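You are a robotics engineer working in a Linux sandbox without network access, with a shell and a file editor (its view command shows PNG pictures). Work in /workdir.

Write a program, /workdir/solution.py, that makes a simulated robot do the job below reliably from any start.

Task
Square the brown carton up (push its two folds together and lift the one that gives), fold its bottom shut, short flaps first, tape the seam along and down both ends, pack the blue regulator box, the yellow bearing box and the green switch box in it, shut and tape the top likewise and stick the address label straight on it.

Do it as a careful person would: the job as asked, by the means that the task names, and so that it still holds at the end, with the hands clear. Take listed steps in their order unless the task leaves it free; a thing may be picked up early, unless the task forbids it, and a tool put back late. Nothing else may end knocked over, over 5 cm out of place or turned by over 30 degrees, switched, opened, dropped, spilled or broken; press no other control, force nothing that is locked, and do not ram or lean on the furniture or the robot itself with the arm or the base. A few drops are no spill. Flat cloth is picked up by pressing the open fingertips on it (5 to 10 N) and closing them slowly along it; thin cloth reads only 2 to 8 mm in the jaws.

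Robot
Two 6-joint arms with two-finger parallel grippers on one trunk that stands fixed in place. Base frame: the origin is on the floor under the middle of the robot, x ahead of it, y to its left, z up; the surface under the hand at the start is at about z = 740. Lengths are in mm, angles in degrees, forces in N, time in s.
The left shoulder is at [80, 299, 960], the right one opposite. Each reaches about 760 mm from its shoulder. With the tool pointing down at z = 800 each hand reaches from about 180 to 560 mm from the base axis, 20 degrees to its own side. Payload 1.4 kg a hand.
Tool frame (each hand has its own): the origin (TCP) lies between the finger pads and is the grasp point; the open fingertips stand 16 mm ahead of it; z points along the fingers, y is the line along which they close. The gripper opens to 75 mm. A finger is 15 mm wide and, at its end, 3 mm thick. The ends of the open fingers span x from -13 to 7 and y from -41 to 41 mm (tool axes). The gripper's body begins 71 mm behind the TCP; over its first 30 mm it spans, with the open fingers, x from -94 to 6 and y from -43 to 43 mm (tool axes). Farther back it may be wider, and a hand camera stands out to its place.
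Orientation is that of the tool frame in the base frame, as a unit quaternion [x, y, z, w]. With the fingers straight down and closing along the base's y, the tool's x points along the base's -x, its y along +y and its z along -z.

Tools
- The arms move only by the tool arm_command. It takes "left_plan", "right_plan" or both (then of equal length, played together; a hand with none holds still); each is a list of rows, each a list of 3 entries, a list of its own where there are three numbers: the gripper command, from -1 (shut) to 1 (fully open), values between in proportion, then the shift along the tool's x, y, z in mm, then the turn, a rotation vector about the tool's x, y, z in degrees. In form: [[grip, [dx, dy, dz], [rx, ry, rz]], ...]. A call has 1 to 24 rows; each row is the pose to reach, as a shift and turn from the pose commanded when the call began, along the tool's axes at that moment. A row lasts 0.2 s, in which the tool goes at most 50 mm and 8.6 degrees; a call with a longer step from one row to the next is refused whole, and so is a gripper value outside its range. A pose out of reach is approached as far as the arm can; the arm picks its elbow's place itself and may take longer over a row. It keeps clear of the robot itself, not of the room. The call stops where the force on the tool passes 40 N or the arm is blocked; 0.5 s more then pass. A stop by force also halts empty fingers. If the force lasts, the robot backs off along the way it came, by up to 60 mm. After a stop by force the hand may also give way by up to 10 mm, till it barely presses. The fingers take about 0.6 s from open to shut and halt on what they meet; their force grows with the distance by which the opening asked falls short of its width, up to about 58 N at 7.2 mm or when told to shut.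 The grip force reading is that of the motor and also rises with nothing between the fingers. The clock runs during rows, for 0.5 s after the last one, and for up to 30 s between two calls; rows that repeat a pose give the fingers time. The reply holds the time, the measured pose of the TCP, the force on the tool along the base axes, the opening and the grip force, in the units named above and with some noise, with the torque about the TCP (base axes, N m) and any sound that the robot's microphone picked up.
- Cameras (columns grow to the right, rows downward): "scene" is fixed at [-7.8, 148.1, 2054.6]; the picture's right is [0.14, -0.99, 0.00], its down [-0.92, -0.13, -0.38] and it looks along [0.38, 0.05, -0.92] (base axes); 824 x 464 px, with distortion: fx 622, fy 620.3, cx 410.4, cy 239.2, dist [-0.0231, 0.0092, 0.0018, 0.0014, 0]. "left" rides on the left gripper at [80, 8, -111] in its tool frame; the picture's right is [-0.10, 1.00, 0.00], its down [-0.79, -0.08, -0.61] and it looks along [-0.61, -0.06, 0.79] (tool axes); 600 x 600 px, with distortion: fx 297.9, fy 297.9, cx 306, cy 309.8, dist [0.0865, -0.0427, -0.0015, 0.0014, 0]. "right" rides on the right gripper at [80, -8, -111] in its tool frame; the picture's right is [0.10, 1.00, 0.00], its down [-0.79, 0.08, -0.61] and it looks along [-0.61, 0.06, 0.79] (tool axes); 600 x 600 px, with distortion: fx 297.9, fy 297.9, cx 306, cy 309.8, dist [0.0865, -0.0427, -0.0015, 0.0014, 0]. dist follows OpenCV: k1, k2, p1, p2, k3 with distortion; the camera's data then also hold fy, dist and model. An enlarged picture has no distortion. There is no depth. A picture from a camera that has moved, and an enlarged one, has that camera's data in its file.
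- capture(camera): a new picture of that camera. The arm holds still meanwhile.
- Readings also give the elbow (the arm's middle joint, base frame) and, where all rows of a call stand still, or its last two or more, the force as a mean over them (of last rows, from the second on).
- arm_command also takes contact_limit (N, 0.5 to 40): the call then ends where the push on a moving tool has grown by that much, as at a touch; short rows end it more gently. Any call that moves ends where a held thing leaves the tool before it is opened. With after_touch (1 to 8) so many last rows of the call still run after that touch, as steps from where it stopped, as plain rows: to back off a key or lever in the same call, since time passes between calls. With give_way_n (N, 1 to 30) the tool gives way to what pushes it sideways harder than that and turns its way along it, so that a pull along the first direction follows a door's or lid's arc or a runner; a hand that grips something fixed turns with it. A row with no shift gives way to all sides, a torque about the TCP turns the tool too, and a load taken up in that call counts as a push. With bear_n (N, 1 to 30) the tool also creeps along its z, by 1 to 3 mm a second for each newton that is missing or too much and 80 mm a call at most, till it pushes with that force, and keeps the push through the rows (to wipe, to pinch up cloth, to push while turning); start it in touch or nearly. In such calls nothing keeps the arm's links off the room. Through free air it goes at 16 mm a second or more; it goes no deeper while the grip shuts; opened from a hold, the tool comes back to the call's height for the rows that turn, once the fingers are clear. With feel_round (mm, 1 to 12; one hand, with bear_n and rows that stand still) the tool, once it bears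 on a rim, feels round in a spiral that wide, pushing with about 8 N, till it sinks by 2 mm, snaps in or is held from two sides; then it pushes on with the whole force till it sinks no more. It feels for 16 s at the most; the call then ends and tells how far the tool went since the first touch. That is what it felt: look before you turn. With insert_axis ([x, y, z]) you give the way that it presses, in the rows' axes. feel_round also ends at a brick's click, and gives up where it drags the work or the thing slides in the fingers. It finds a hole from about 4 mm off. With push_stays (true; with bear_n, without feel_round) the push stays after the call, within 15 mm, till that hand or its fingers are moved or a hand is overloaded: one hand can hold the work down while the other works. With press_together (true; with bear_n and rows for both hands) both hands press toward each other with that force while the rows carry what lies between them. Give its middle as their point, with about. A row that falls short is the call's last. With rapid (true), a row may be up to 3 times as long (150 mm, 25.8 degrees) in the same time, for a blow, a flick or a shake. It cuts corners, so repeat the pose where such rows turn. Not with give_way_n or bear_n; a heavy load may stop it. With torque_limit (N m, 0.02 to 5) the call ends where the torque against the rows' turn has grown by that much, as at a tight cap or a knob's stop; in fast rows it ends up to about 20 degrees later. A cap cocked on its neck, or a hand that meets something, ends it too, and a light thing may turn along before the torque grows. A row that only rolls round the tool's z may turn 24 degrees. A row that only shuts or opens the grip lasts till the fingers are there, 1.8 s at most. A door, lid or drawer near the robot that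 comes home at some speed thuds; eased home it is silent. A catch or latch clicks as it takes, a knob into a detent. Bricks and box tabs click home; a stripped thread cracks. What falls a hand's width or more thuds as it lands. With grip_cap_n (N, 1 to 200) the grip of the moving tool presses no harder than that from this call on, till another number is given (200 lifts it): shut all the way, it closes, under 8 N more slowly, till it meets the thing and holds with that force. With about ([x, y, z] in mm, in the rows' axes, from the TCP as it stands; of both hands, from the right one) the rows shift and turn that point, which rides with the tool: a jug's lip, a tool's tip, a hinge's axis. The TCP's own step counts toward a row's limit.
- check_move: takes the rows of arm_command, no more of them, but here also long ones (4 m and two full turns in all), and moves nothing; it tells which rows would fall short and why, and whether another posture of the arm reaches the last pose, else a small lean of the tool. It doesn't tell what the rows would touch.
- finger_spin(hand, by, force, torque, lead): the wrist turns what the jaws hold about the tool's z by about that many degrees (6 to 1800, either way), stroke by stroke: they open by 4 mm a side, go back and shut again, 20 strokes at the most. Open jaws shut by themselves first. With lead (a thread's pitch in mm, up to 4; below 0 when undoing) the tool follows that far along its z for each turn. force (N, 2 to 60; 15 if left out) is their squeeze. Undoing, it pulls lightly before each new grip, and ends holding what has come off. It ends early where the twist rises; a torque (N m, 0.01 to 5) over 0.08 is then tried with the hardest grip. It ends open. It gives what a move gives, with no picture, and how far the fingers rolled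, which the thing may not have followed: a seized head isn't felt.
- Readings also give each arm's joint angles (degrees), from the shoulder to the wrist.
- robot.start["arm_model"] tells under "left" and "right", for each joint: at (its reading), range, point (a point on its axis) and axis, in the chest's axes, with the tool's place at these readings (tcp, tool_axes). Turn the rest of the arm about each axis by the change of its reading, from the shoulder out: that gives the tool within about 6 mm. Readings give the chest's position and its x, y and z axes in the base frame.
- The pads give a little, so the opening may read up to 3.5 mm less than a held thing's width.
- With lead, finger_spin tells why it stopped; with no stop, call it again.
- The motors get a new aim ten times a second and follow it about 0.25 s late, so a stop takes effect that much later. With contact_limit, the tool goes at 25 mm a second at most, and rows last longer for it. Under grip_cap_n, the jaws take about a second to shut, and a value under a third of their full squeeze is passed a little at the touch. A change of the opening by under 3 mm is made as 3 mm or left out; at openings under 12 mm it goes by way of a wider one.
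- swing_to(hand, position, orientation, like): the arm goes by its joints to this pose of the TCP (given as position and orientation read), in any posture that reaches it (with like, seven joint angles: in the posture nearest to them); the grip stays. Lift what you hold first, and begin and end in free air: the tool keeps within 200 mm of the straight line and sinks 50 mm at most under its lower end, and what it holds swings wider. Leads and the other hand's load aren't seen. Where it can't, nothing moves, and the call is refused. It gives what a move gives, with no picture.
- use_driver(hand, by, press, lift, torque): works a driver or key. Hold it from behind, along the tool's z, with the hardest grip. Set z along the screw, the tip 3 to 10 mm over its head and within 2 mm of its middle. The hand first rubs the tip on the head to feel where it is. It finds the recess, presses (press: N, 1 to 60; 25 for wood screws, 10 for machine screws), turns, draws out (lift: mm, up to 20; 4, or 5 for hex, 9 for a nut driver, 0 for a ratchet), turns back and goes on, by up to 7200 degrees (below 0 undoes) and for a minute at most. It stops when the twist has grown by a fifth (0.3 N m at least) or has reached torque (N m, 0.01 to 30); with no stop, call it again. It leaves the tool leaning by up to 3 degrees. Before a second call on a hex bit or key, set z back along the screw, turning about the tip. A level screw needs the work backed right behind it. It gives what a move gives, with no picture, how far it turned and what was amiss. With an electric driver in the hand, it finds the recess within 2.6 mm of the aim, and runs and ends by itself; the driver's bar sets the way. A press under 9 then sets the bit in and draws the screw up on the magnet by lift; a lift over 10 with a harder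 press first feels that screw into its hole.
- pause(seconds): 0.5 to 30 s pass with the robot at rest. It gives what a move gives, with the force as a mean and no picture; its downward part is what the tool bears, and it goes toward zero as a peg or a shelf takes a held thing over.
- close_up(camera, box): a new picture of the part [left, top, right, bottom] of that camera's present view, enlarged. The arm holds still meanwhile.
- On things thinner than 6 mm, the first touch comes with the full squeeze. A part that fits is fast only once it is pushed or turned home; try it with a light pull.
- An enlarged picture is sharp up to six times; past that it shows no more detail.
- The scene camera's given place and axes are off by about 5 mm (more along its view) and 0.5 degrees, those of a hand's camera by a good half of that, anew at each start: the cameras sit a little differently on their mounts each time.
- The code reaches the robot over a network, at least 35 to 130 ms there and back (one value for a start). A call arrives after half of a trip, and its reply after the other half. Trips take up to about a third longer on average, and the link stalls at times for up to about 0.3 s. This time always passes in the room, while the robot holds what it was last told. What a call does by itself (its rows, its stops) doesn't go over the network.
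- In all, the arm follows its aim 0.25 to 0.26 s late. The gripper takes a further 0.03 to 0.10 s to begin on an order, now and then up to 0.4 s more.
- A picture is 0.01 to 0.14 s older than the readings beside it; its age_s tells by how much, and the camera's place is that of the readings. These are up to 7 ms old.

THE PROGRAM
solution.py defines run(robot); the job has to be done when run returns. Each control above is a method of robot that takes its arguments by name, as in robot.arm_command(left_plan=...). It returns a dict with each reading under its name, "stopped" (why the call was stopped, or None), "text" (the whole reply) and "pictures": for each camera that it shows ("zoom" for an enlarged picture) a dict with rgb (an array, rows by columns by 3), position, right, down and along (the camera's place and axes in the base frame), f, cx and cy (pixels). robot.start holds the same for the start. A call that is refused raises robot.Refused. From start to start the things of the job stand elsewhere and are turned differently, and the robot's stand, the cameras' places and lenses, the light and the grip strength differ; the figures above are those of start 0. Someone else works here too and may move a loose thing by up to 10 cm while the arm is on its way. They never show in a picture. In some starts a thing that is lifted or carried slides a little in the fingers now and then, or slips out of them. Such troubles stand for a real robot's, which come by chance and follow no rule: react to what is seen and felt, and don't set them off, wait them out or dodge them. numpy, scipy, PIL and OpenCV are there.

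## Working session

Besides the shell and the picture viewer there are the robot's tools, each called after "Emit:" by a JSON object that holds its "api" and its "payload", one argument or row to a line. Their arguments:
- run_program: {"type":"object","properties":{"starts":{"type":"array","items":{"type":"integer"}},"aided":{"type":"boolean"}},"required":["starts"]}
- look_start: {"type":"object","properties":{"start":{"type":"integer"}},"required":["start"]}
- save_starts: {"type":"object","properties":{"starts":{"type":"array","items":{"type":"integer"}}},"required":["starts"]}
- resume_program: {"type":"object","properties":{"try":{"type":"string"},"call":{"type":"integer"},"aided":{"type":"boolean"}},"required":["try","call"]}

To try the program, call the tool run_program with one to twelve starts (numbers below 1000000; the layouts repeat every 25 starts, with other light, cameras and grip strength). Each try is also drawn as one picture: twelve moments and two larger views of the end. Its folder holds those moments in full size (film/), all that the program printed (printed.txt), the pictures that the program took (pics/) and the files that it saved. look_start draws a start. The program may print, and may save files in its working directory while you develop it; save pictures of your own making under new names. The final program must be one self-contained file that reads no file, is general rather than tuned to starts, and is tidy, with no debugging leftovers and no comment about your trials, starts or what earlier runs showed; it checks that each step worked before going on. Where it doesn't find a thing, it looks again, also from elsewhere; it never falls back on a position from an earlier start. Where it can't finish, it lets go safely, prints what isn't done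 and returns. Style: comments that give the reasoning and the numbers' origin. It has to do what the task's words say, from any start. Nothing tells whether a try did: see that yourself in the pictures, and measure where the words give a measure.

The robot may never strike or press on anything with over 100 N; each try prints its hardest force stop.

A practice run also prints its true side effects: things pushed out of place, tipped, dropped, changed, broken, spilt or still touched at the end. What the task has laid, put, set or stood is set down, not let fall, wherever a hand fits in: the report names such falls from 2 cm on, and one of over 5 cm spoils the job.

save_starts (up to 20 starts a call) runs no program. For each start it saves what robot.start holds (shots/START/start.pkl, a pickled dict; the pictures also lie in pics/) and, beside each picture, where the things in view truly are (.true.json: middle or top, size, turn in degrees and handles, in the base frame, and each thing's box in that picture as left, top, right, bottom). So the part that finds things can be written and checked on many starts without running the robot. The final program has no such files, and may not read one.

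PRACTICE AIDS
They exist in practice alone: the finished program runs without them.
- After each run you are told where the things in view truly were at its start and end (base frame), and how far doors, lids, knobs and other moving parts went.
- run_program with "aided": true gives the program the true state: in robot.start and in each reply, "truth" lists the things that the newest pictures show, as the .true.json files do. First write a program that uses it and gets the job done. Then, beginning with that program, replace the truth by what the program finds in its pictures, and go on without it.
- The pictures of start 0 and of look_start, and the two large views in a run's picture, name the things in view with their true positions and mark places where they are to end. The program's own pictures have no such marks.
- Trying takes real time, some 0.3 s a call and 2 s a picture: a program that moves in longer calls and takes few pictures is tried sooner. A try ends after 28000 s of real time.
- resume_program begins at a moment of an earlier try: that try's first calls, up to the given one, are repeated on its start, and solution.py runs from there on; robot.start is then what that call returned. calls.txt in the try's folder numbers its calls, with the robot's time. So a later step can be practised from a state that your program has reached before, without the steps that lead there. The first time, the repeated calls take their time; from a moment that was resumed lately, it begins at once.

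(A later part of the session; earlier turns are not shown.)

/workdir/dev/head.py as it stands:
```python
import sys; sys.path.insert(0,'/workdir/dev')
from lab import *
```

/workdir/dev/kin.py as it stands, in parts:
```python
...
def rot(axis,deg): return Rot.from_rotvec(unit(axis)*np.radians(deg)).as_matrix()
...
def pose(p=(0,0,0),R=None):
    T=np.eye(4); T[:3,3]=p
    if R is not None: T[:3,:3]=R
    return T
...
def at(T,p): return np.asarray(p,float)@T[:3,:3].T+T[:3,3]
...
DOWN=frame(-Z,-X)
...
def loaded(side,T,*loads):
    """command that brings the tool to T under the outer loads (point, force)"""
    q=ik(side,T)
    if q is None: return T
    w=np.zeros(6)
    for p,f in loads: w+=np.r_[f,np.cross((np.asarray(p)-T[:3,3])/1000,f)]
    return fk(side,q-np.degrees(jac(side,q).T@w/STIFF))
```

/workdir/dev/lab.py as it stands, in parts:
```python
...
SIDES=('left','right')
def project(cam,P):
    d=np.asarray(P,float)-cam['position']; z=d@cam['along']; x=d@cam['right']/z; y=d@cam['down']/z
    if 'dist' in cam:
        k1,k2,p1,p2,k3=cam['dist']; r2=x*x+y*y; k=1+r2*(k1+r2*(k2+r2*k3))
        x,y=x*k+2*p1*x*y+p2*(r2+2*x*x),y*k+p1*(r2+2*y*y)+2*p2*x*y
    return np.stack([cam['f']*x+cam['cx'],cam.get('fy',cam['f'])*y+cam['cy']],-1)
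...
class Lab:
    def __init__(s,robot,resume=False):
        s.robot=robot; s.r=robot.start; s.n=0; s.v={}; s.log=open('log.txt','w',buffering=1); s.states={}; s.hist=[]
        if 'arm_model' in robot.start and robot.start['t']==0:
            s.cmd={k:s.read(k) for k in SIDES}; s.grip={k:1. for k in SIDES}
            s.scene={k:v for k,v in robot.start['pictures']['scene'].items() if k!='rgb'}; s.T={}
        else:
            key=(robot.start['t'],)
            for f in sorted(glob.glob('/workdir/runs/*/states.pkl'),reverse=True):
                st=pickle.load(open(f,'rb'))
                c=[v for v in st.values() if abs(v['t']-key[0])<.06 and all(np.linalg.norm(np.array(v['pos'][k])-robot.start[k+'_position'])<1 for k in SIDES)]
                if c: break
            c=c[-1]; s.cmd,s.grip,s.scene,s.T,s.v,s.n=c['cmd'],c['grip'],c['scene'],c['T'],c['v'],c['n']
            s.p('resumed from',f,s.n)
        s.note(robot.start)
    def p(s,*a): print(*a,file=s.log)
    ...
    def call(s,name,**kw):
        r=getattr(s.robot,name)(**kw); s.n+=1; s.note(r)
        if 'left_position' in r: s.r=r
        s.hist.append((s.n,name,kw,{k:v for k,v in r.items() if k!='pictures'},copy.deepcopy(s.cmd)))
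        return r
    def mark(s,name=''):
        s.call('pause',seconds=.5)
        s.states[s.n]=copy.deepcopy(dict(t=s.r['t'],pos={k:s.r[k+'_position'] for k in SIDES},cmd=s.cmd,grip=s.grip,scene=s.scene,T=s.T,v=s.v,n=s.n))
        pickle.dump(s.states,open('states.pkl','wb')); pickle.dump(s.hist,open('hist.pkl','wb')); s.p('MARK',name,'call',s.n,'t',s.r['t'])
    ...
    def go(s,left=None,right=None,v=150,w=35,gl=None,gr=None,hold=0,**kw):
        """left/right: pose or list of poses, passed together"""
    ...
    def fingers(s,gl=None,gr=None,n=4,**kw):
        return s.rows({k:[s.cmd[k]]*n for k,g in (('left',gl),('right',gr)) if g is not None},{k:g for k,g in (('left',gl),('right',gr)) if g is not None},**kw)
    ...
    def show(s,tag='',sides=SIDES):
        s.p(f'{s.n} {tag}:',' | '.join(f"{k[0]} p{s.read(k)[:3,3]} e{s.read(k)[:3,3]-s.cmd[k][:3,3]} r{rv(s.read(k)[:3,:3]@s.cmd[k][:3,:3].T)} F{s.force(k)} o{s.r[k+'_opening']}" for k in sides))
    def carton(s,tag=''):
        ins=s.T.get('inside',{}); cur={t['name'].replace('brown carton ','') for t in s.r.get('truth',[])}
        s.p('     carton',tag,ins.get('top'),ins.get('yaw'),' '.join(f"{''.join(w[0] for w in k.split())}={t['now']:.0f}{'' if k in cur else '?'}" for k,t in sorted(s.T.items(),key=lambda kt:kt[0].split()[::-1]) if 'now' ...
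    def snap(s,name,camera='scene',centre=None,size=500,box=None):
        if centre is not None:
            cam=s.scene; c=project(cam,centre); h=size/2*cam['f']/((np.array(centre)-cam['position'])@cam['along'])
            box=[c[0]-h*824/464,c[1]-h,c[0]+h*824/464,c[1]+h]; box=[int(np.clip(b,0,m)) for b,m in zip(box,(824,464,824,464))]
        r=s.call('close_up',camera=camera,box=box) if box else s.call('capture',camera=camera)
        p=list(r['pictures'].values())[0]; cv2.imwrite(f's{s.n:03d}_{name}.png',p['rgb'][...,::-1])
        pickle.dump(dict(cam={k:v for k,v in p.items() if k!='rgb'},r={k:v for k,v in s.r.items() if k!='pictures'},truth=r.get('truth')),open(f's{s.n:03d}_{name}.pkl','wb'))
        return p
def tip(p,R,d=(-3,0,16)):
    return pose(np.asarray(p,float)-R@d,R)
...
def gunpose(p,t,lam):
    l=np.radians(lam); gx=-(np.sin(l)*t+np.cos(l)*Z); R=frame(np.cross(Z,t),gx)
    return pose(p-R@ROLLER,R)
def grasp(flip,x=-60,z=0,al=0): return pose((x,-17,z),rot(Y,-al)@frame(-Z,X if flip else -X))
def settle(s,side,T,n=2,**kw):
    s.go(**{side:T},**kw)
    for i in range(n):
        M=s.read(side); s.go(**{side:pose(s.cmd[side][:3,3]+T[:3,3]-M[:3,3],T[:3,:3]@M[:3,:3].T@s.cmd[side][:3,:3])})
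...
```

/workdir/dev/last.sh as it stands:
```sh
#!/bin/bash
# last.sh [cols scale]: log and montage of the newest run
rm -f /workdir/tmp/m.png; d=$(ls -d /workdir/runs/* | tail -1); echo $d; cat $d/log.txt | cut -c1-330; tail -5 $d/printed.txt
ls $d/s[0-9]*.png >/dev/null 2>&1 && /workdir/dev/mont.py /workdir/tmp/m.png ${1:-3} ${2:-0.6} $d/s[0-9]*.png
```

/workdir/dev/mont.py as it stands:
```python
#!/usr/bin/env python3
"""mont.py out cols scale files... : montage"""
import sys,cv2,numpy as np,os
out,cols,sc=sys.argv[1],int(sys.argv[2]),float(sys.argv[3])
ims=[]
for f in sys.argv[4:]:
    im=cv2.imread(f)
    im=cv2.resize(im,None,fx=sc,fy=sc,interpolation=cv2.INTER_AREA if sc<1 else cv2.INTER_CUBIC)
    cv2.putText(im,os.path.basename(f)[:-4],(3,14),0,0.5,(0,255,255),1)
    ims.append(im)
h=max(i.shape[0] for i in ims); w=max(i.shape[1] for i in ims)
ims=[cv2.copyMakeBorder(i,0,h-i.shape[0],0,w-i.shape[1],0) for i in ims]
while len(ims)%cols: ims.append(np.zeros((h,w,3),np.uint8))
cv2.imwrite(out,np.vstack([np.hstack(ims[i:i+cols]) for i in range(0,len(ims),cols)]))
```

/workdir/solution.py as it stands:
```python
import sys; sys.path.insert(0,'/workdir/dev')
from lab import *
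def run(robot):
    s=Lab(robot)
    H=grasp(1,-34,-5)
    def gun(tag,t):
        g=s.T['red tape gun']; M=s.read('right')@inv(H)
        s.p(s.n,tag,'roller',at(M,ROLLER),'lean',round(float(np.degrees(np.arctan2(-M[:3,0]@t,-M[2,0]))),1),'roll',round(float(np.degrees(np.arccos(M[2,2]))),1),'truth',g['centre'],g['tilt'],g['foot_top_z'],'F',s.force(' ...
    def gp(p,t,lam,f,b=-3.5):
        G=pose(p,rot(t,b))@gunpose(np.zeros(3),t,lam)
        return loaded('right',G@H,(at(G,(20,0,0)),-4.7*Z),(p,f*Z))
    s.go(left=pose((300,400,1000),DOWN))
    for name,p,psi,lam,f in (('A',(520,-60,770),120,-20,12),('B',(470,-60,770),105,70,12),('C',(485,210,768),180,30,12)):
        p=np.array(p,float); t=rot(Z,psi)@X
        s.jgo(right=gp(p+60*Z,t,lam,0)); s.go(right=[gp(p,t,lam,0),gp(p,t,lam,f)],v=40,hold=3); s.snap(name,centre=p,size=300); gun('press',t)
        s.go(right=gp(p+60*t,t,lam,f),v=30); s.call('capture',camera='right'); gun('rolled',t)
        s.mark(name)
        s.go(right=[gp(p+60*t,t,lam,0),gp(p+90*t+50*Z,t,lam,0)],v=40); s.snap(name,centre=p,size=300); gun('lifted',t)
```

Emit:
{"api": "resume_program", "payload": {
  "try": "014_start0",
  "call": 26,
  "aided": true
}}

```text
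start 0: the program ran to its end; ended at 95 s after 27 calls; force stops 0; side effects: tape gun is still touched; picture: runs/018_start0/film.png
truly, at the start (base frame, mm): blue regulator box middle [582.0, 418.0, 760.0], turned 102.0 degrees; brown carton inside top [410.0, 175.0, 828.0], turned -90.0 degrees; yellow bearing box middle [358.0, 490.0, 755.0], turned -133.0 degrees; green switch box middle [677.0, 339.0, 757.0], turned 87.0 degrees; address label middle [690.0, -60.0, 815.0], turned -90.0 degrees; brown carton back bottom flap middle [361.0, 5.0, 752.0], turned to 0.0 degrees (shut 90.0, open 0.0); brown carton back wall middle [455.0, 5.0, 752.0], turned to 178.0 degrees (shut 90.0, open 0.0); brown carton left bottom flap middle [365.0, 210.0, 749.0], turned to 0.0 degrees (shut 90.0, open 0.0); brown carton front bottom flap middle [361.0, 175.0, 742.0], turned to 0.0 degrees (shut 90.0, open 0.0); brown carton left wall middle [455.0, 210.0, 749.0], turned to 2.0 degrees (shut 90.0, open 0.0); brown carton back top flap middle [549.0, 5.0, 752.0], turned to 0.0 degrees (shut 90.0, open 0.0); red tape gun middle [499.0, -246.0, 769.0], turned 10.0 degrees; brown carton left top flap middle [545.0, 210.0, 749.0], turned to 0.0 degrees (shut 90.0, open 0.0); brown carton front top flap middle [549.0, 175.0, 742.0], turned to 0.0 degrees (shut 90.0, open 0.0)
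truly, at the end (base frame, mm): brown carton middle [455.0, 175.0, 742.0], turned -90.0 degrees; blue regulator box middle [582.0, 418.0, 760.0], turned 102.0 degrees; yellow bearing box middle [358.0, 490.0, 755.0], turned -133.0 degrees; green switch box middle [677.0, 339.0, 757.0], turned 87.0 degrees; address label middle [690.0, -60.0, 815.0], turned -90.0 degrees; red tape gun middle [379.0, 190.0, 951.0], turned 0.0 degrees; brown carton left bottom flap middle [365.0, 210.0, 749.0], turned to 0.0 degrees (shut 90.0, open 0.0); brown carton front bottom flap middle [361.0, 175.0, 742.0], turned to 0.0 degrees (shut 90.0, open 0.0); brown carton left wall middle [455.0, 210.0, 749.0], turned to 2.0 degrees (shut 90.0, open 0.0); brown carton back bottom flap middle [361.0, 5.0, 752.0], turned to 0.0 degrees (shut 90.0, open 0.0); brown carton left top flap middle [545.0, 210.0, 749.0], turned to 0.0 degrees (shut 90.0, open 0.0); brown carton front top flap middle [549.0, 175.0, 742.0], turned to 0.0 degrees (shut 90.0, open 0.0); brown carton back wall middle [455.0, 5.0, 752.0], turned to 178.0 degrees (shut 90.0, open 0.0); brown carton back top flap middle [549.0, 5.0, 751.0], turned to 0.3 degrees (shut 90.0, open 0.0); boxed table fan middle [505.0, 725.0, 820.0], turned -90.0 degrees
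truly, parts that move: brown carton back bottom flap turns from 90 (shut) to 0 (open) degrees: 0 at the start, 0 to 0 on the way, 0 at the end; brown carton back wall turns from 90 (shut) to 0 (open) degrees: 178 at the start, 178 to 178 on the way, 178 at the end; brown carton left bottom flap turns from 90 (shut) to 0 (open) degrees: 0 at the start, 0 to 0 on the way, 0 at the end; brown carton front bottom flap turns from 90 (shut) to 0 (open) degrees: 0 at the start, 0 to 0 on the way, 0 at the end; brown carton left wall turns from 90 (shut) to 0 (open) degrees: 2 at the start, 2 to 2 on the way, 2 at the end; brown carton back top flap turns from 90 (shut) to 0 (open) degrees: 0 at the start, 0 to 0.3 on the way, 0.3 at the end; brown carton left top flap turns from 90 (shut) to 0 (open) degrees: 0 at the start, 0 to 0 on the way, 0 at the end; brown carton front top flap turns from 90 (shut) to 0 (open) degrees: 0 at the start, 0 to 0 on the way, 0 at the end
```

```bash
cd /workdir && dev/last.sh 2 0.7
```

```text
/workdir/runs/018_start0
resumed from /workdir/runs/014_start0/states.pkl 26
31 press roller [512.5 -65.6 760.5] lean -19.4 roll 91.6 truth [557.0, -155.0, 872.0] 88 [705.0, 1039.0] F [-1.8 -0.4  8.1]
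33 rolled roller [495.5 -19.9 763.4] lean -18.7 roll 93.0 truth [537.0, -114.0, 875.0] 89 [709.0, 1041.0] F [ 3.2 -1.8  5.9]
MARK A call 34 t 53.5
36 lifted roller [479.7  18.2 823.1] lean -19.9 roll 94.6 truth [520.0, -78.0, 927.0] 90 [761.0, 1093.0] F [ 3.   1.5 -8.3]
39 press roller [469.3 -58.6 766. ] lean 68.2 roll 93.6 truth [447.0, 47.0, 859.0] 91 [745.0, 973.0] F [0.1 0.5 6.6]
41 rolled roller [452.8 -13.7 765.1] lean 69.4 roll 93.0 truth [437.0, 93.0, 857.0] 91 [747.0, 966.0] F [-0.2 -5.2  9. ]
MARK B call 42 t 71.4
44 lifted roller [448.8  24.  812.1] lean 70.8 roll 93.4 truth [426.0, 132.0, 895.0] 91 [786.0, 1005.0] F [-0.3 -1.8 -6.4]
48 press roller [480.2 211.7 771.5] lean 29.5 roll 93.6 truth [461.0, 189.0, 912.0] 90 [747.0, 1077.0] F [-2.6 -2.5 10. ]
   !! 49 stops so far: 1 / stopped in row 10 (right hand): the arm was blocked; the commanded pose is now the measured one
50 rolled roller [444.3 209.6 778.8] lean 33.4 roll 94.8 truth [416.0, 184.0, 912.0] 90 [747.0, 1076.0] F [-1.6 -1.7  1.1]
MARK C call 51 t 91.2
   !! 52 stops so far: 1
53 lifted roller [399. 216. 819.] lean 30.0 roll 94.2 truth [379.0, 190.0, 951.0] 90 [786.0, 1117.0] F [ 5.3  6.8 -8.3]
```

View /workdir/tmp/m.png

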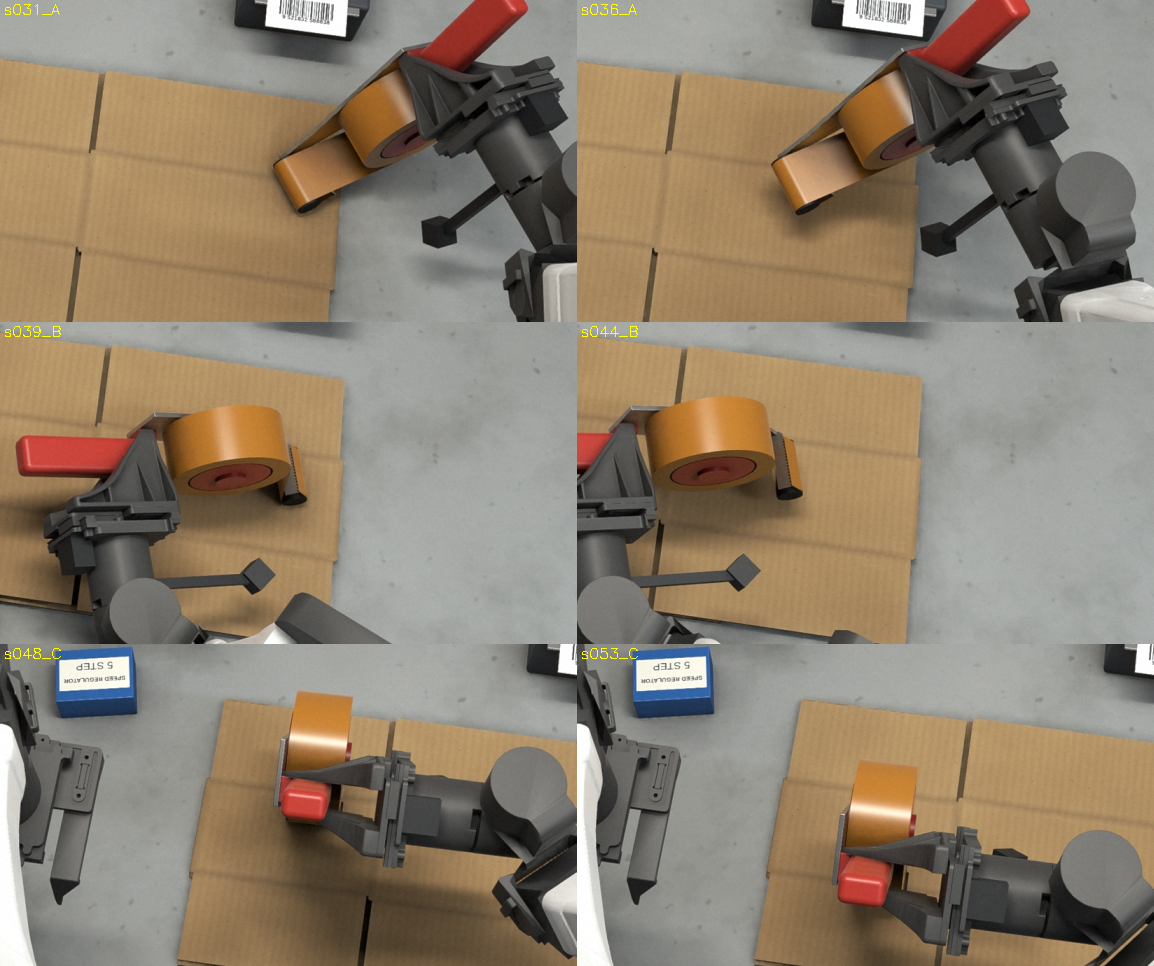

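```bash
cd /workdir && cat dev/head.py - > solution.py <<'E'
def run(robot):
    s=Lab(robot)
    H=grasp(1,-34,-5)
    def gp(p,t,lam,f,b=-3.5):
        G=pose(p,rot(t,b))@gunpose(np.zeros(3),t,lam)
        return loaded('right',G@H,(at(G,(20,0,0)),-4.7*Z),(p,f*Z))
    t=-X
    s.go(right=[gp(np.array([430,210,830.]),t,30,0),gp(np.array([430,60,830.]),t,30,0)],v=60); s.snap('C',centre=(455,210,750),size=300)
E
```

```text
(no output)
```

Emit:
{"api": "resume_program", "payload": {
  "try": "018_start0",
  "call": 51
}}

```text
start 0: the program ran to its end; ended at 97 s after 2 calls; force stops 0; side effects: tape gun is still touched; picture: runs/019_start0/film.png
truly, at the start (base frame, mm): blue regulator box middle [582.0, 418.0, 760.0], turned 102.0 degrees; brown carton inside top [410.0, 175.0, 828.0], turned -90.0 degrees; yellow bearing box middle [358.0, 490.0, 755.0], turned -133.0 degrees; green switch box middle [677.0, 339.0, 757.0], turned 87.0 degrees; address label middle [690.0, -60.0, 815.0], turned -90.0 degrees; brown carton back bottom flap middle [361.0, 5.0, 752.0], turned to 0.0 degrees (shut 90.0, open 0.0); brown carton back wall middle [455.0, 5.0, 752.0], turned to 178.0 degrees (shut 90.0, open 0.0); brown carton left bottom flap middle [365.0, 210.0, 749.0], turned to 0.0 degrees (shut 90.0, open 0.0); brown carton front bottom flap middle [361.0, 175.0, 742.0], turned to 0.0 degrees (shut 90.0, open 0.0); brown carton left wall middle [455.0, 210.0, 749.0], turned to 2.0 degrees (shut 90.0, open 0.0); brown carton back top flap middle [549.0, 5.0, 752.0], turned to 0.0 degrees (shut 90.0, open 0.0); red tape gun middle [499.0, -246.0, 769.0], turned 10.0 degrees; brown carton left top flap middle [545.0, 210.0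, 749.0], turned to 0.0 degrees (shut 90.0, open 0.0); brown carton front top flap middle [549.0, 175.0, 742.0], turned to 0.0 degrees (shut 90.0, open 0.0)
truly, at the end (base frame, mm): brown carton middle [455.0, 175.0, 742.0], turned -90.0 degrees; blue regulator box middle [582.0, 418.0, 760.0], turned 102.0 degrees; brown carton inside top [410.0, 175.0, 828.0], turned -90.0 degrees; yellow bearing box middle [358.0, 490.0, 755.0], turned -133.0 degrees; green switch box middle [677.0, 339.0, 757.0], turned 87.0 degrees; address label middle [690.0, -60.0, 815.0], turned -90.0 degrees; red tape gun middle [409.0, 44.0, 962.0], turned 0.0 degrees; brown carton back bottom flap middle [361.0, 5.0, 752.0], turned to 0.0 degrees (shut 90.0, open 0.0); brown carton back wall middle [455.0, 5.0, 752.0], turned to 178.0 degrees (shut 90.0, open 0.0); brown carton front bottom flap middle [361.0, 175.0, 742.0], turned to 0.0 degrees (shut 90.0, open 0.0); brown carton left bottom flap middle [365.0, 210.0, 749.0], turned to 0.0 degrees (shut 90.0, open 0.0); brown carton back top flap middle [549.0, 5.0, 751.0], turned to 0.3 degrees (shut 90.0, open 0.0); brown carton left wall middle [455.0, 210.0, 749.0], turned to 2.0 degrees (shut 90.0, open 0.0); brown carton front top flap middle [549.0, 175.0, 742.0], turned to 0.0 degrees (shut 90.0, open 0.0); brown carton left top flap middle [545.0, 210.0, 749.0], turned to 0.0 degrees (shut 90.0, open 0.0); label feeder middle [716.0, -60.0, 777.0], turned -90.0 degrees
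truly, parts that move: brown carton back bottom flap turns from 90 (shut) to 0 (open) degrees: 0 at the start, 0 to 0 on the way, 0 at the end; brown carton back wall turns from 90 (shut) to 0 (open) degrees: 178 at the start, 178 to 178 on the way, 178 at the end; brown carton left bottom flap turns from 90 (shut) to 0 (open) degrees: 0 at the start, 0 to 0 on the way, 0 at the end; brown carton front bottom flap turns from 90 (shut) to 0 (open) degrees: 0 at the start, 0 to 0 on the way, 0 at the end; brown carton left wall turns from 90 (shut) to 0 (open) degrees: 2 at the start, 2 to 2 on the way, 2 at the end; brown carton back top flap turns from 90 (shut) to 0 (open) degrees: 0 at the start, 0 to 0.3 on the way, 0.3 at the end; brown carton left top flap turns from 90 (shut) to 0 (open) degrees: 0 at the start, 0 to 0 on the way, 0 at the end; brown carton front top flap turns from 90 (shut) to 0 (open) degrees: 0 at the start, 0 to 0 on the way, 0 at the end
```

```bash
cd /workdir && dev/last.sh 1 0.8
```

```text
/workdir/runs/019_start0
resumed from /workdir/runs/018_start0/states.pkl 51
   !! 52 stops so far: 1
```

View /workdir/tmp/m.png

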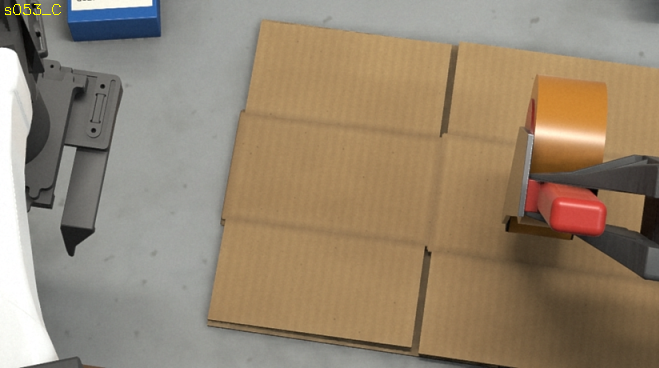

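```bash
cd /workdir
cat > dev/topview.py <<'E'
from lab import *
import json,sys
tiles=[]
for i in map(int,sys.argv[1:]):
    st=pickle.load(open(f'/workdir/shots/{i}/start.pkl','rb')); cam=st['pictures']['scene']
    ys=np.arange(800,-800,-4.); xs=np.arange(950,50,-4.)
    P=np.stack([*np.meshgrid(xs,ys,indexing='ij'),np.full((len(xs),len(ys)),745.)],-1)
    uv=project(cam,P).astype(np.float32); im=cv2.remap(cam['rgb'],uv[...,0],uv[...,1],cv2.INTER_LINEAR)[...,::-1].copy()
    f=lambda x,y:(int((800-y)/4),int((950-x)/4))
    cv2.rectangle(im,f(430+136,160),f(430-136,-80),(255,255,0),1); cv2.putText(im,str(i),(3,14),0,.5,(0,255,255),1)
    tiles.append(im)
while len(tiles)%5: tiles.append(tiles[0]*0)
cv2.imwrite('/workdir/tmp/m.png',np.vstack([np.hstack(tiles[i:i+5]) for i in range(0,len(tiles),5)]))
E
cd dev && python topview.py $(seq 0 24)
```

```text
(no output)
```

View /workdir/tmp/m.png

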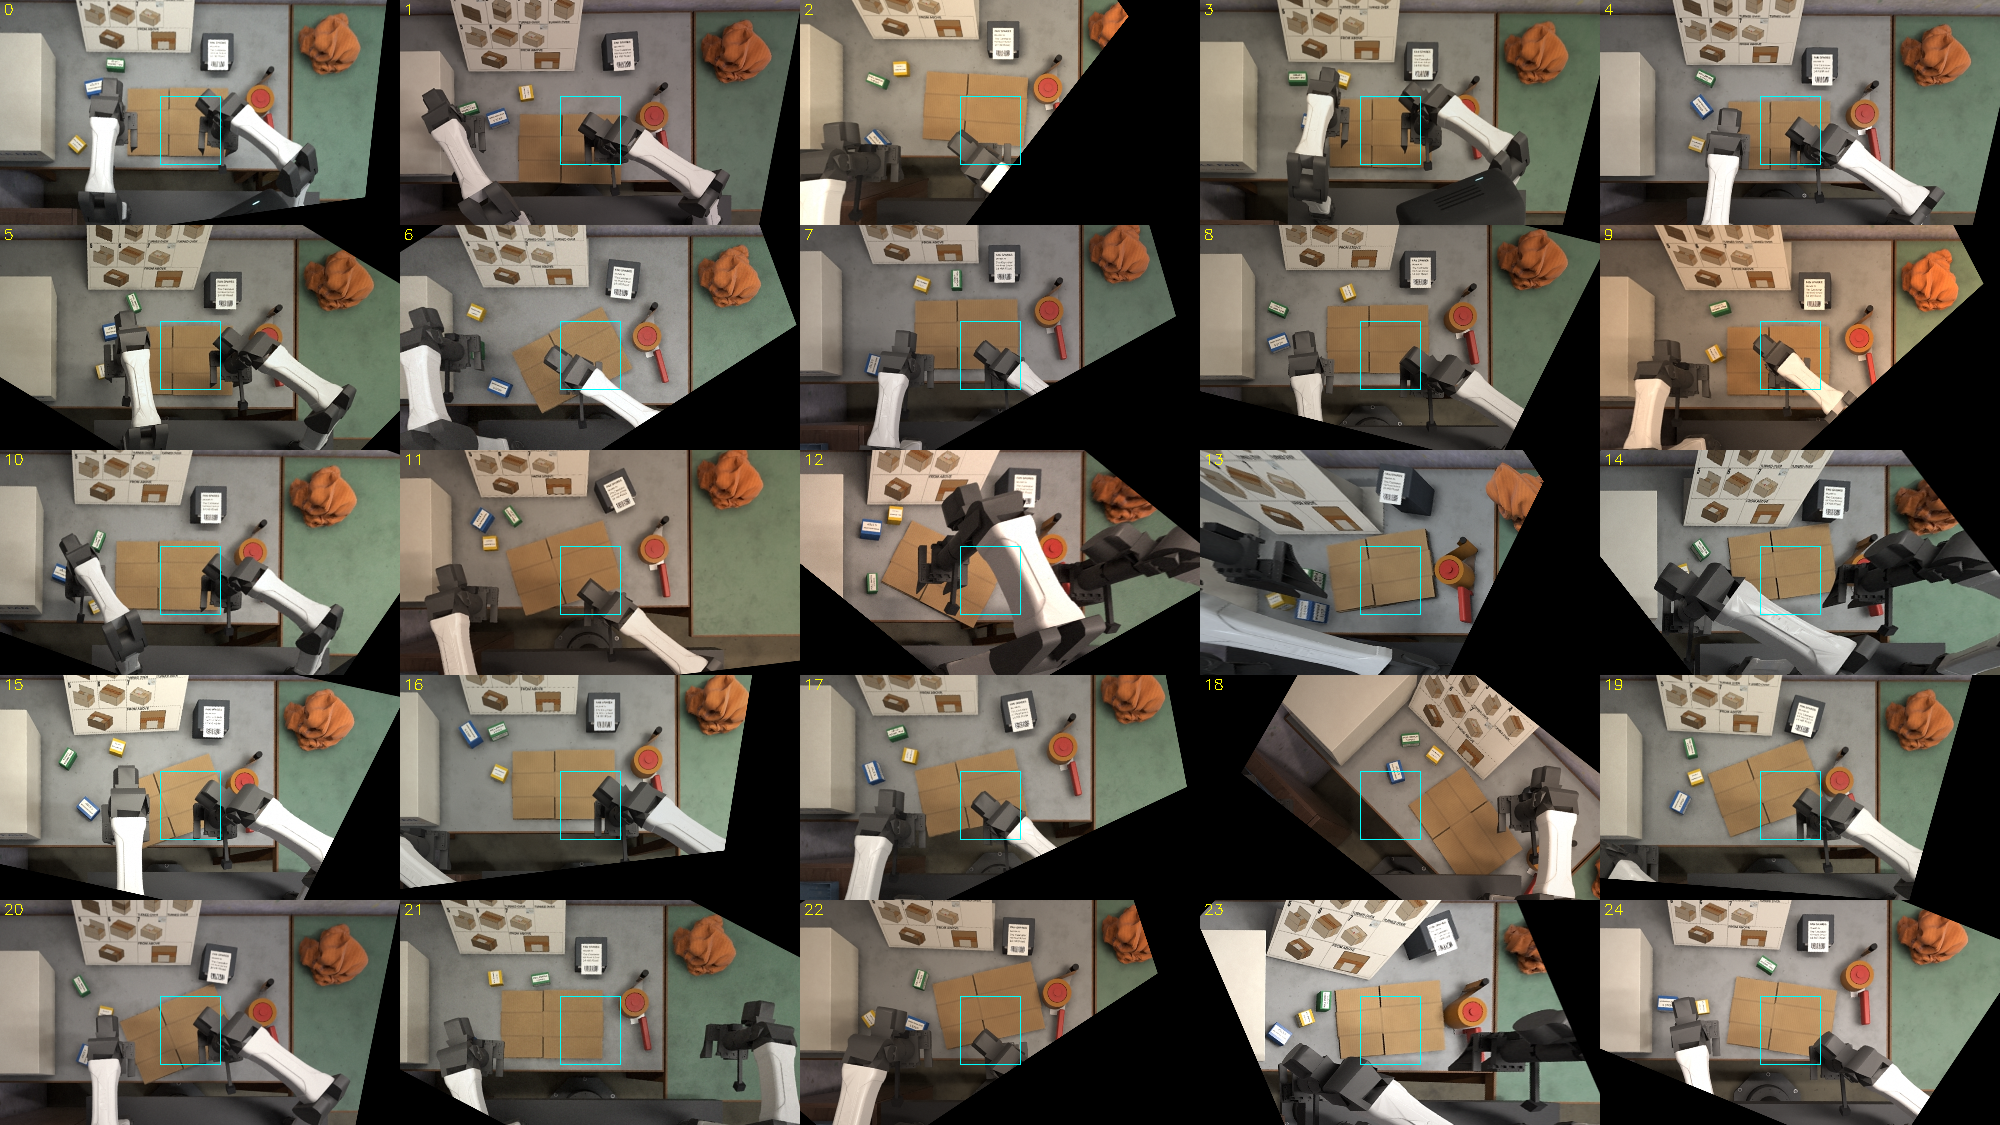

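```bash
cd /workdir && tail -n +3 runs/009_start0/solution.py; echo; tail -n +3 runs/012_start0/solution.py; cut -c1-260 runs/012_start0/log.txt | tail -32
```

```text
def run(robot):
    s=Lab(robot)
    RL=rot(X,-25)@DOWN
    RR=rot(X,10)@DOWN
    s.go(left=tip((455,303,860),RL),right=tip((455,-133,860),RR),gl=-1,gr=-1)
    s.go(left=tip((455,303,728),RL),right=tip((455,-133,732),RR),v=80); s.show('down')
    s.go(right=tip((455,-133,744),RR)); s.show('up')
    s.mark('down')
    for i in range(3):
        s.go(right=s.shift('right',Y*16),v=25); s.show('push'); s.carton()
    s.snap('r','right'); s.snap('l','left')
    s.mark('pushed')
    p0=at(s.cmd['right'],(-3,0,16))
    for a in (7,15,30,50,70,90):
        p=p0+170*np.array([0,1-np.cos(np.radians(a)),np.sin(np.radians(a))])
        s.go(right=tip(p,rot(X,10+a*.55)@DOWN),left=tip((455,303,728),rot(X,-25-a*.3)@DOWN),v=40); s.show(f'a{a}'); s.carton()
        if a in (30,90): s.snap('a',centre=(455,90,820),size=450)
    s.mark('up')

def run(robot):
    s=Lab(robot)
    def P(a,back=0,y0=73):
        b=np.radians(a); R=rot(X,90-max(30,min(a/2,45)))@DOWN
        return tip(np.array([455,y0,742])+170*np.array([0,-np.cos(b),np.sin(b)])-back*R[:,2],R)
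    s.go(right=[P(60,0),P(38,40)],v=80); s.fingers(gr=-0.2); s.carton()
    cur=38
    def to(a,back=-35,**k):
        nonlocal cur
        s.go(right=[P(b,back,**k) for b in np.linspace(cur,a,int(abs(a-cur)/10)+2)[1:]],v=70); cur=a; s.show(f'a{a}',['right']); s.carton()
    to(38); to(60); to(92); s.snap('a',centre=(455,130,820),size=450); s.mark('V')
    to(105,-40)
    s.go(left=[tip((455,330,750),rot(X,-50)@DOWN),tip((455,400,830),rot(X,-30)@DOWN),pose((300,480,950),DOWN)]); s.carton()
    to(92); s.mark('V alone')
    to(125,-40); s.snap('a',centre=(455,130,820),size=450); to(70); to(40,0); to(30,40); s.call('pause',seconds=3); s.carton()
    s.snap('a',centre=(455,130,820),size=450)
    s.mark()
resumed from /workdir/runs/011_start0/states.pkl 44
     carton  [398.0, 274.0, 885.0] -93.0 bbf=0 fbf=0 lbf=0 rbf=-0 btf=0 ftf=0? ltf=0 rtf=-0 bw=142 lw=38 rw=38
47 a38: r p[454.4 -45.5 844.5] e[ 2.4 -1.   7.3] r[ 0.5 -0.6  0.2] F[ 1.3 -0.8  2.2] o30.1
     carton  [398.0, 274.0, 885.0] -93.0 bbf=0 fbf=0 lbf=0 rbf=-0 btf=0 ftf=0? ltf=0 rtf=-0 bw=142 lw=38 rw=38
48 a60: r p[456.  -10.9 873.4] e[  4.  -15.4  -6.3] r[-0.3  0.4 -1.1] F[ 0.1 -6.5  0.4] o32.5
     carton  [398.0, 274.0, 885.0] -93.0 bbf=0 fbf=0 lbf=0 rbf=-0 btf=0 ftf=0? ltf=0 rtf=-0 bw=128 lw=52 rw=52
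   !! 49 stopped in row 6 (right hand): the held thing left the tool; the commanded pose is now the measured one
49 a92: r p[454.8  54.  912.8] e[0. 0. 0.] r[0. 0. 0.] F[ 1.5 -0.9 -0.5] o28.8
     carton  [398.0, 274.0, 885.0] -93.0 bbf=0 fbf=0 lbf=0 rbf=-0 btf=0 ftf=0? ltf=0 rtf=-0 bw=99 lw=81 rw=81
MARK V call 51 t 143.3
52 a105: r p[454.3 136.  905.1] e[ 2.3  2.  15.9] r[ 2.3 -0.8  0.5] F[-8.6 -6.1  2. ] o29.1
     carton  [398.0, 274.0, 885.0] -93.0 bbf=0 fbf=0 lbf=0 rbf=-0 btf=0 ftf=0? ltf=0 rtf=-0 bw=68 lw=112 rw=112
     carton  [398.0, 274.0, 885.0] -93.0 bbf=0 fbf=0 lbf=0 rbf=-0 btf=0 ftf=0? ltf=0 rtf=-0 bw=68 lw=112 rw=112
54 a92: r p[455.9 102.1 913.4] e[ 3.9  9.7 14.9] r[ 2.8 -1.3  0.3] F[11.1  5.9  2.9] o29.1
     carton  [398.0, 274.0, 885.0] -93.0 bbf=0 fbf=0 lbf=0 rbf=-0 btf=0 ftf=0? ltf=0 rtf=-0 bw=79 lw=101 rw=101
MARK V alone call 55 t 150.9
   margin right -99 [452.  187.5 864.3] None
   !! 56 right hand out of reach, approached as far as the arm can: row 9 (row 9: the arm is stretched; short by 5.0 mm and 0.0 degrees)
56 a125: r p[456.3 186.1 878.2] e[4.3 6.  9.5] r[ 1.8 -1.2 -0.1] F[-3.3 -3.7  1.3] o28.8
     carton  [398.0, 274.0, 885.0] -93.0 bbf=0 fbf=0 lbf=0 rbf=-0 btf=0 ftf=0? ltf=0 rtf=-0 bw=45 lw=135 rw=135
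58 a70: r p[450.3  34.5 879.2] e[ -1.7   4.1 -11.6] r[-1.3  1.  -0.5] F[ 7.2  2.6 -0.9] o28.8
     carton  [414.0, 196.0, 828.0] -89.0 bbf=0 fbf=0 lbf=0 rbf=-0 btf=0 ftf=1 ltf=0? rtf=-0 bw=100 lw=80 rw=80
59 a40: r p[453.8 -67.1 861.1] e[1.8 4.  1.8] r[-0.7 -1.2 -0.3] F[0.6 0.  1.1] o28.8
     carton  [414.0, 196.0, 828.0] -89.0 bbf=0 fbf=0? lbf=0 rbf=-0 btf=0 ftf=1? ltf=0? rtf=-0 bw=108 lw=72 rw=72
60 a30: r p[ 449.7 -118.9  854. ] e[-2.3  3.8 -1. ] r[-0.9 -0.5 -0.1] F[-4.9  0.8  0.9] o28.8
     carton  [414.0, 196.0, 828.0] -89.0 bbf=0 fbf=0? lbf=0 rbf=-0 btf=0 ftf=1? ltf=0? rtf=-0 bw=108 lw=72 rw=72
     carton  [414.0, 196.0, 828.0] -89.0 bbf=0 fbf=0? lbf=0 rbf=-0 btf=0 ftf=1? ltf=0? rtf=-0 bw=108 lw=72 rw=72
MARK  call 63 t 165.6
```

```bash
cd /workdir && cat > dev/steps.py <<'E'
from lab import *
TZ0=740.
def sind(a): return np.sin(np.radians(a))
def cosd(a): return np.cos(np.radians(a))
def press(side,T,f,d=(-3,0,16)): return loaded(side,T,(at(T,d),-np.asarray(f,float)))
def held(G,H,*loads): return loaded('right',G@H,(at(G,(20,0,0)),-4.7*Z),*loads)
def park_gun(s):
    g=s.T['red tape gun']; G=pose(g['centre'],rot(Z,g['yaw'])); s.v['gun0']=G; H=grasp(0,-58,-3); up=pose((0,0,60))
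    s.go(right=up@G@H,gr=0.2); settle(s,'right',G@H,1); s.fingers(gr=-1)
    G2=pose((430,-470,769),rot(Z,-90))
    s.go(right=[held(pose((0,0,30))@G,H),held(pose((0,0,30))@G2,H),held(G2,H),G2@H],v=120); s.fingers(gr=0.2); s.go(right=up@up@G2@H)
    s.v['park']=G2
def flat_pose(s):
    t=s.T['inside']; R=rot(Z,t['yaw']+90); return pose(np.r_[t['top'][:2],TZ0]+R@[45,0,0],R)
def drag(s,F,F2):
    pts={'left':(0,35,11),'right':(0,-170,14)}; Rs={'left':rot(X,-15)@DOWN,'right':rot(X,15)@DOWN}
    def P(F,dz,f): return {k:press(k,tip(at(F,pts[k])+dz*Z,F[:3,:3]@Rs[k]),-f*Z) for k in SIDES}
    s.go(**P(F,70,0),gl=-1,gr=-1); s.go(**P(F,0,5),v=70); s.show('on')
    s.go(**P(F2,0,5),v=60,w=15); s.show('dragged'); s.go(**P(F2,70,0))
def vpose(F,th,de,g=15):
    """right hand astride the right fold at wall angle th, pointing de below level"""
    r=np.array([-120-170*cosd(th),2+170*sind(th)+(8 if th<10 else 0)*(1-th/10)]); n=np.array([sind(de),cosd(de)]); m=np.array([-sind(th),-cosd(th)]); t=3
    A=[[0,1],m if th>de else -n]; b=[r[1]+t-g*n[1],(t+m@r+g*m@n) if th>de else (t-n@r-g)]
    c=np.linalg.solve(A,b); return F@tip((0,c[0],c[1]),rot(X,90-de)@DOWN)
def square(s,F):
    L=lambda a,dz=0,f=5,dy=0: press('left',F@tip((0,126+dy,dz),rot(X,-a)@DOWN),-f*Z)
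    R=rot(X,35)@DOWN; R0=lambda dy,dz: F@tip(np.array([0,-290+dy,dz])+15*R[:,1],R)
    s.go(left=L(25,70,0),right=R0(-15,70),gr=-0.2); s.go(left=L(25),right=R0(-15,2),v=70); s.show('down')
    s.go(right=press('right',R0(5,3),7*Y),v=30); s.show('push'); s.snap('push',centre=at(F,(0,-90,0)),size=350); s.carton()
    def force(th): return np.interp(th,[0,30,60,90,150],[7,6,5,3,0])*Y-np.interp(th,[0,30,60,90,120,150],[0,0,3,7,6,4])*Z
    def V(th): return press('right',vpose(F,th,np.interp(th,[0,40,90,150],[55,45,45,70])),F[:3,:3]@force(th))
    for ths in ([4,8,15],[25,40],[55,70],[85,95]):
        s.go(right=[V(t) for t in ths],left=[L(25+t*.3) for t in ths],v=40); s.show(f'{ths[-1]}'); s.call('capture',camera='right'); s.carton()
    s.snap('up',centre=at(F,(0,0,80)),size=350)
    s.go(left=[L(53,10,0,25),L(30,120,0,150)]); s.mark('V')
    return V
E
cat > solution.py <<'E'
import sys; sys.path.insert(0,'/workdir/dev')
from steps import *
def run(robot):
    s=Lab(robot)
    park_gun(s)
    F2=pose((430,50,TZ0)); drag(s,flat_pose(s),F2); s.snap('dragged'); s.carton(); s.p(s.T['red tape gun'])
    F=s.v['F']=flat_pose(s); s.mark('dragged')
    V=square(s,F)
    for ths in ([110,125],[140],[148]):
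        s.go(right=[V(t) for t in ths],v=40); s.show(f'{ths[-1]}',['right']); s.call('capture',camera='right'); s.carton()
    s.snap('over',centre=at(F,(0,0,80)),size=350)
    s.go(right=[vpose(F,t,np.interp(t,[90,150],[45,70])) for t in (135,120,105,90)]+[pose((0,-30,40))@vpose(F,85,45)],v=60); s.snap('free',centre=at(F,(0,0,80)),size=350); s.carton()
    s.mark('squared')
E
```

```text
(no output)
```

Emit:
{"api": "run_program", "payload": {
  "starts": [0],
  "aided": true
}}

```text
start 0: the program ran to its end; ended at 56 s after 38 calls; force stops 0; side effects: none; picture: runs/020_start0/film.png
truly, at the start (base frame, mm): blue regulator box middle [582.0, 418.0, 760.0], turned 102.0 degrees; brown carton inside top [410.0, 175.0, 828.0], turned -90.0 degrees; yellow bearing box middle [358.0, 490.0, 755.0], turned -133.0 degrees; green switch box middle [677.0, 339.0, 757.0], turned 87.0 degrees; address label middle [690.0, -60.0, 815.0], turned -90.0 degrees; brown carton back bottom flap middle [361.0, 5.0, 752.0], turned to 0.0 degrees (shut 90.0, open 0.0); brown carton back wall middle [455.0, 5.0, 752.0], turned to 178.0 degrees (shut 90.0, open 0.0); brown carton left bottom flap middle [365.0, 210.0, 749.0], turned to 0.0 degrees (shut 90.0, open 0.0); brown carton front bottom flap middle [361.0, 175.0, 742.0], turned to 0.0 degrees (shut 90.0, open 0.0); brown carton left wall middle [455.0, 210.0, 749.0], turned to 2.0 degrees (shut 90.0, open 0.0); brown carton back top flap middle [549.0, 5.0, 752.0], turned to 0.0 degrees (shut 90.0, open 0.0); red tape gun middle [499.0, -246.0, 769.0], turned 10.0 degrees; brown carton left top flap middle [545.0, 210.0, 749.0], turned to 0.0 degrees (shut 90.0, open 0.0); brown carton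 front top flap middle [549.0, 175.0, 742.0], turned to 0.0 degrees (shut 90.0, open 0.0)
truly, at the end (base frame, mm): brown carton middle [434.0, 79.0, 742.0], turned -91.0 degrees; blue regulator box middle [582.0, 418.0, 760.0], turned 102.0 degrees; brown carton inside top [390.0, 79.0, 828.0], turned -91.0 degrees; yellow bearing box middle [358.0, 490.0, 755.0], turned -133.0 degrees; green switch box middle [677.0, 339.0, 757.0], turned 87.0 degrees; address label middle [690.0, -60.0, 815.0], turned -90.0 degrees; brown carton back wall middle [433.0, -91.0, 752.0], turned to 178.0 degrees (shut 90.0, open 0.0); brown carton back bottom flap middle [339.0, -90.0, 752.0], turned to 0.0 degrees (shut 90.0, open 0.0); brown carton back top flap middle [527.0, -92.0, 752.0], turned to 0.0 degrees (shut 90.0, open 0.0); brown carton left wall middle [435.0, 114.0, 749.0], turned to 2.0 degrees (shut 90.0, open 0.0); brown carton front bottom flap middle [341.0, 80.0, 742.0], turned to 0.1 degrees (shut 90.0, open 0.0); brown carton front top flap middle [528.0, 78.0, 742.0], turned to 0.1 degrees (shut 90.0, open 0.0); brown carton left bottom flap middle [345.0, 115.0, 749.0], turned to 0.0 degrees (shut 90.0, open 0.0); brown carton left top flap middle [525.0, 113.0, 749.0], turned to 0.0 degrees (shut 90.0, open 0.0); label feeder middle [716.0, -60.0, 777.0], turned -90.0 degrees; boxed table fan middle [505.0, 725.0, 820.0], turned -90.0 degrees
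truly, parts that move: brown carton back bottom flap turns from 90 (shut) to 0 (open) degrees: 0 at the start, 0 to 0 on the way, 0 at the end; brown carton back wall turns from 90 (shut) to 0 (open) degrees: 178 at the start, 178 to 178 on the way, 178 at the end; brown carton left bottom flap turns from 90 (shut) to 0 (open) degrees: 0 at the start, 0 to 0 on the way, 0 at the end; brown carton front bottom flap turns from 90 (shut) to 0 (open) degrees: 0 at the start, 0 to 0.1 on the way, 0.1 at the end; brown carton left wall turns from 90 (shut) to 0 (open) degrees: 2 at the start, 2 to 2 on the way, 2 at the end; brown carton back top flap turns from 90 (shut) to 0 (open) degrees: 0 at the start, 0 to 0 on the way, 0 at the end; brown carton left top flap turns from 90 (shut) to 0 (open) degrees: 0 at the start, 0 to 0 on the way, 0 at the end; brown carton front top flap turns from 90 (shut) to 0 (open) degrees: 0 at the start, 0 to 0.1 on the way, 0.1 at the end
```

```bash
cd /workdir && dev/last.sh 3 0.6
```

```text
/workdir/runs/020_start0
9 on: l p[451.4 218.1 765.6] e[ 3.9 -0.8 12. ] r[-0.4 -0.7  0. ] F[3.5 1.1 4.3] o0.0 | r p[448.2  -6.5 766.5] e[ 2.6  2.2 16.1] r[ 1.2 -0.4 -0.3] F[-0.7 -0.8  7.4] o0.0
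10 dragged: l p[429.6 109.3 766. ] e[ 8.3 12.6 13.7] r[ 1.4 -1.6  0.3] F[-2.   3.7  4.9] o0.0 | r p[ 427.8 -116.7  765.4] e[ 6.1 14.1  9.2] r[ 3.4 -0.7 -0.2] F[5.  2.7 2.2] o0.0
     carton  [390.0, 79.0, 828.0] -91.0 bbf=0 fbf=0 lbf=0 btf=0 ftf=0 ltf=0 bw=178 lw=2
{'name': 'red tape gun', 'centre': [432.0, -472.0, 769.0], 'size': [307.0, 125.0, 58.0], 'yaw': -93.0, 'tilt': 0, 'foot_top_z': [740.0, 798.0], 'handles': [[420.0, -378.0, 769.0]]}
MARK dragged call 13 t 24.7
15 down: l p[433.1 214.7 755. ] e[ 2.9 -2.8 13.7] r[-0.8 -0.8  0.1] F[-2.9  0.2  5.9] o0.0 | r p[ 429.7 -225.8  768.1] e[ 3.  -2.2  4.4] r[-0.7 -0.7 -0.3] F[-2.1  0.4  2.5] o30.1
16 push: l p[433.2 215.  755.1] e[ 3.  -2.5 13.8] r[-0.9 -0.8  0.1] F[-2.2 -0.2  5.3] o0.0 | r p[ 425.6 -181.2  776.5] e[ 2.4 -3.8  0.4] r[-0.7 -0.1 -0.2] F[ 1.7 -1.3 -0.5] o30.1
     carton  [390.0, 79.0, 828.0] -91.0 bbf=0 fbf=0 lbf=0 btf=0 ftf=0 ltf=0 bw=178 lw=2
18 15: l p[433.5 216.2 754.9] e[ 3.  -2.9 15. ] r[-1.1 -0.4  0.5] F[-4.8 -0.5  5.9] o0.0 | r p[ 422.5 -174.7  797.2] e[-1.6 -2.3 -5.7] r[-0.3  0.7 -0.3] F[ 5.   0.  -3.5] o30.1
     carton  [390.0, 79.0, 828.0] -91.0 bbf=0 fbf=0 lbf=0 rbf=-0? btf=0 ftf=0 ltf=0 bw=178 lw=2 rw=2?
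20 40: l p[433.8 217.7 754.2] e[ 2.8 -3.9 17.1] r[-1.4 -0.   0.8] F[-6.9 -0.6  7. ] o0.0 | r p[ 422.1 -145.7  853. ] e[-2.3 -3.4 -7.7] r[-0.7  1.  -0.3] F[ 0.3 -1.5 -1.9] o30.1
     carton  [390.0, 79.0, 828.0] -91.0 bbf=0 fbf=0 lbf=0 rbf=-0 btf=0 ftf=0 ltf=0 rtf=-0? bw=178 lw=2 rw=2
22 70: l p[435.  219.4 753.6] e[ 3.6 -4.4 20.3] r[-2.1  0.4  1.1] F[1.8 2.7 5.9] o0.0 | r p[422.2 -92.1 888.2] e[-2.4 -1.4 -6.3] r[ 0.1  1.4 -0.2] F[ 0.7  0.  -0.8] o30.1
     carton  [390.0, 79.0, 828.0] -91.0 bbf=0 fbf=0 lbf=0 rbf=-0 btf=0 ftf=0 ltf=0 rtf=-0? bw=178 lw=2 rw=2
24 95: l p[435.  220.4 752.1] e[ 3.6 -4.6 22.3] r[-2.8  0.8  1.7] F[-2.3 -1.6  6.5] o0.0 | r p[423.9 -37.6 892.8] e[ 0.1 -2.3  3.7] r[ 0.6 -0.4  0.2] F[-4.1 -1.7  0.4] o30.1
     carton  [390.0, 79.0, 828.0] -91.0 bbf=0 fbf=0 lbf=0 rbf=-0? btf=0 ftf=0 ltf=0 rtf=-0? bw=178 lw=2 rw=2?
MARK V call 28 t 43.2
29 125: r p[426.7  40.1 870.1] e[ 0.8 -1.2  4.6] r[ 0.4 -0.5 -0.2] F[-10.   -6.   -0.2] o30.1
     carton  [390.0, 79.0, 828.0] -91.0 bbf=0 fbf=0 lbf=0 rbf=-0? btf=0 ftf=0 ltf=0 rtf=-0? bw=178 lw=2 rw=2?
31 140: r p[429.   71.  845.2] e[ 1.5 -0.8  4.2] r[ 0.5 -0.4 -0. ] F[-5.7 -4.8  0.5] o30.1
     carton  [390.0, 79.0, 828.0] -91.0 bbf=0 fbf=0 lbf=0 rbf=-0? btf=0 ftf=0 ltf=0 rtf=-0? bw=178 lw=2 rw=2?
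33 148: r p[430.1  82.4 829.3] e[ 1.7 -1.6  4.4] r[ 0.7 -0.1  0.3] F[-8.4 -7.2  0.7] o30.1
     carton  [390.0, 79.0, 828.0] -91.0 bbf=0 fbf=0 lbf=0 rbf=-0? btf=0 ftf=0 ltf=0 rtf=-0? bw=178 lw=2 rw=2?
     carton  [390.0, 79.0, 828.0] -91.0 bbf=0 fbf=0 lbf=0 rbf=-0? btf=0 ftf=0 ltf=0 rtf=-0? bw=178 lw=2 rw=2?
MARK squared call 38 t 55.6
```

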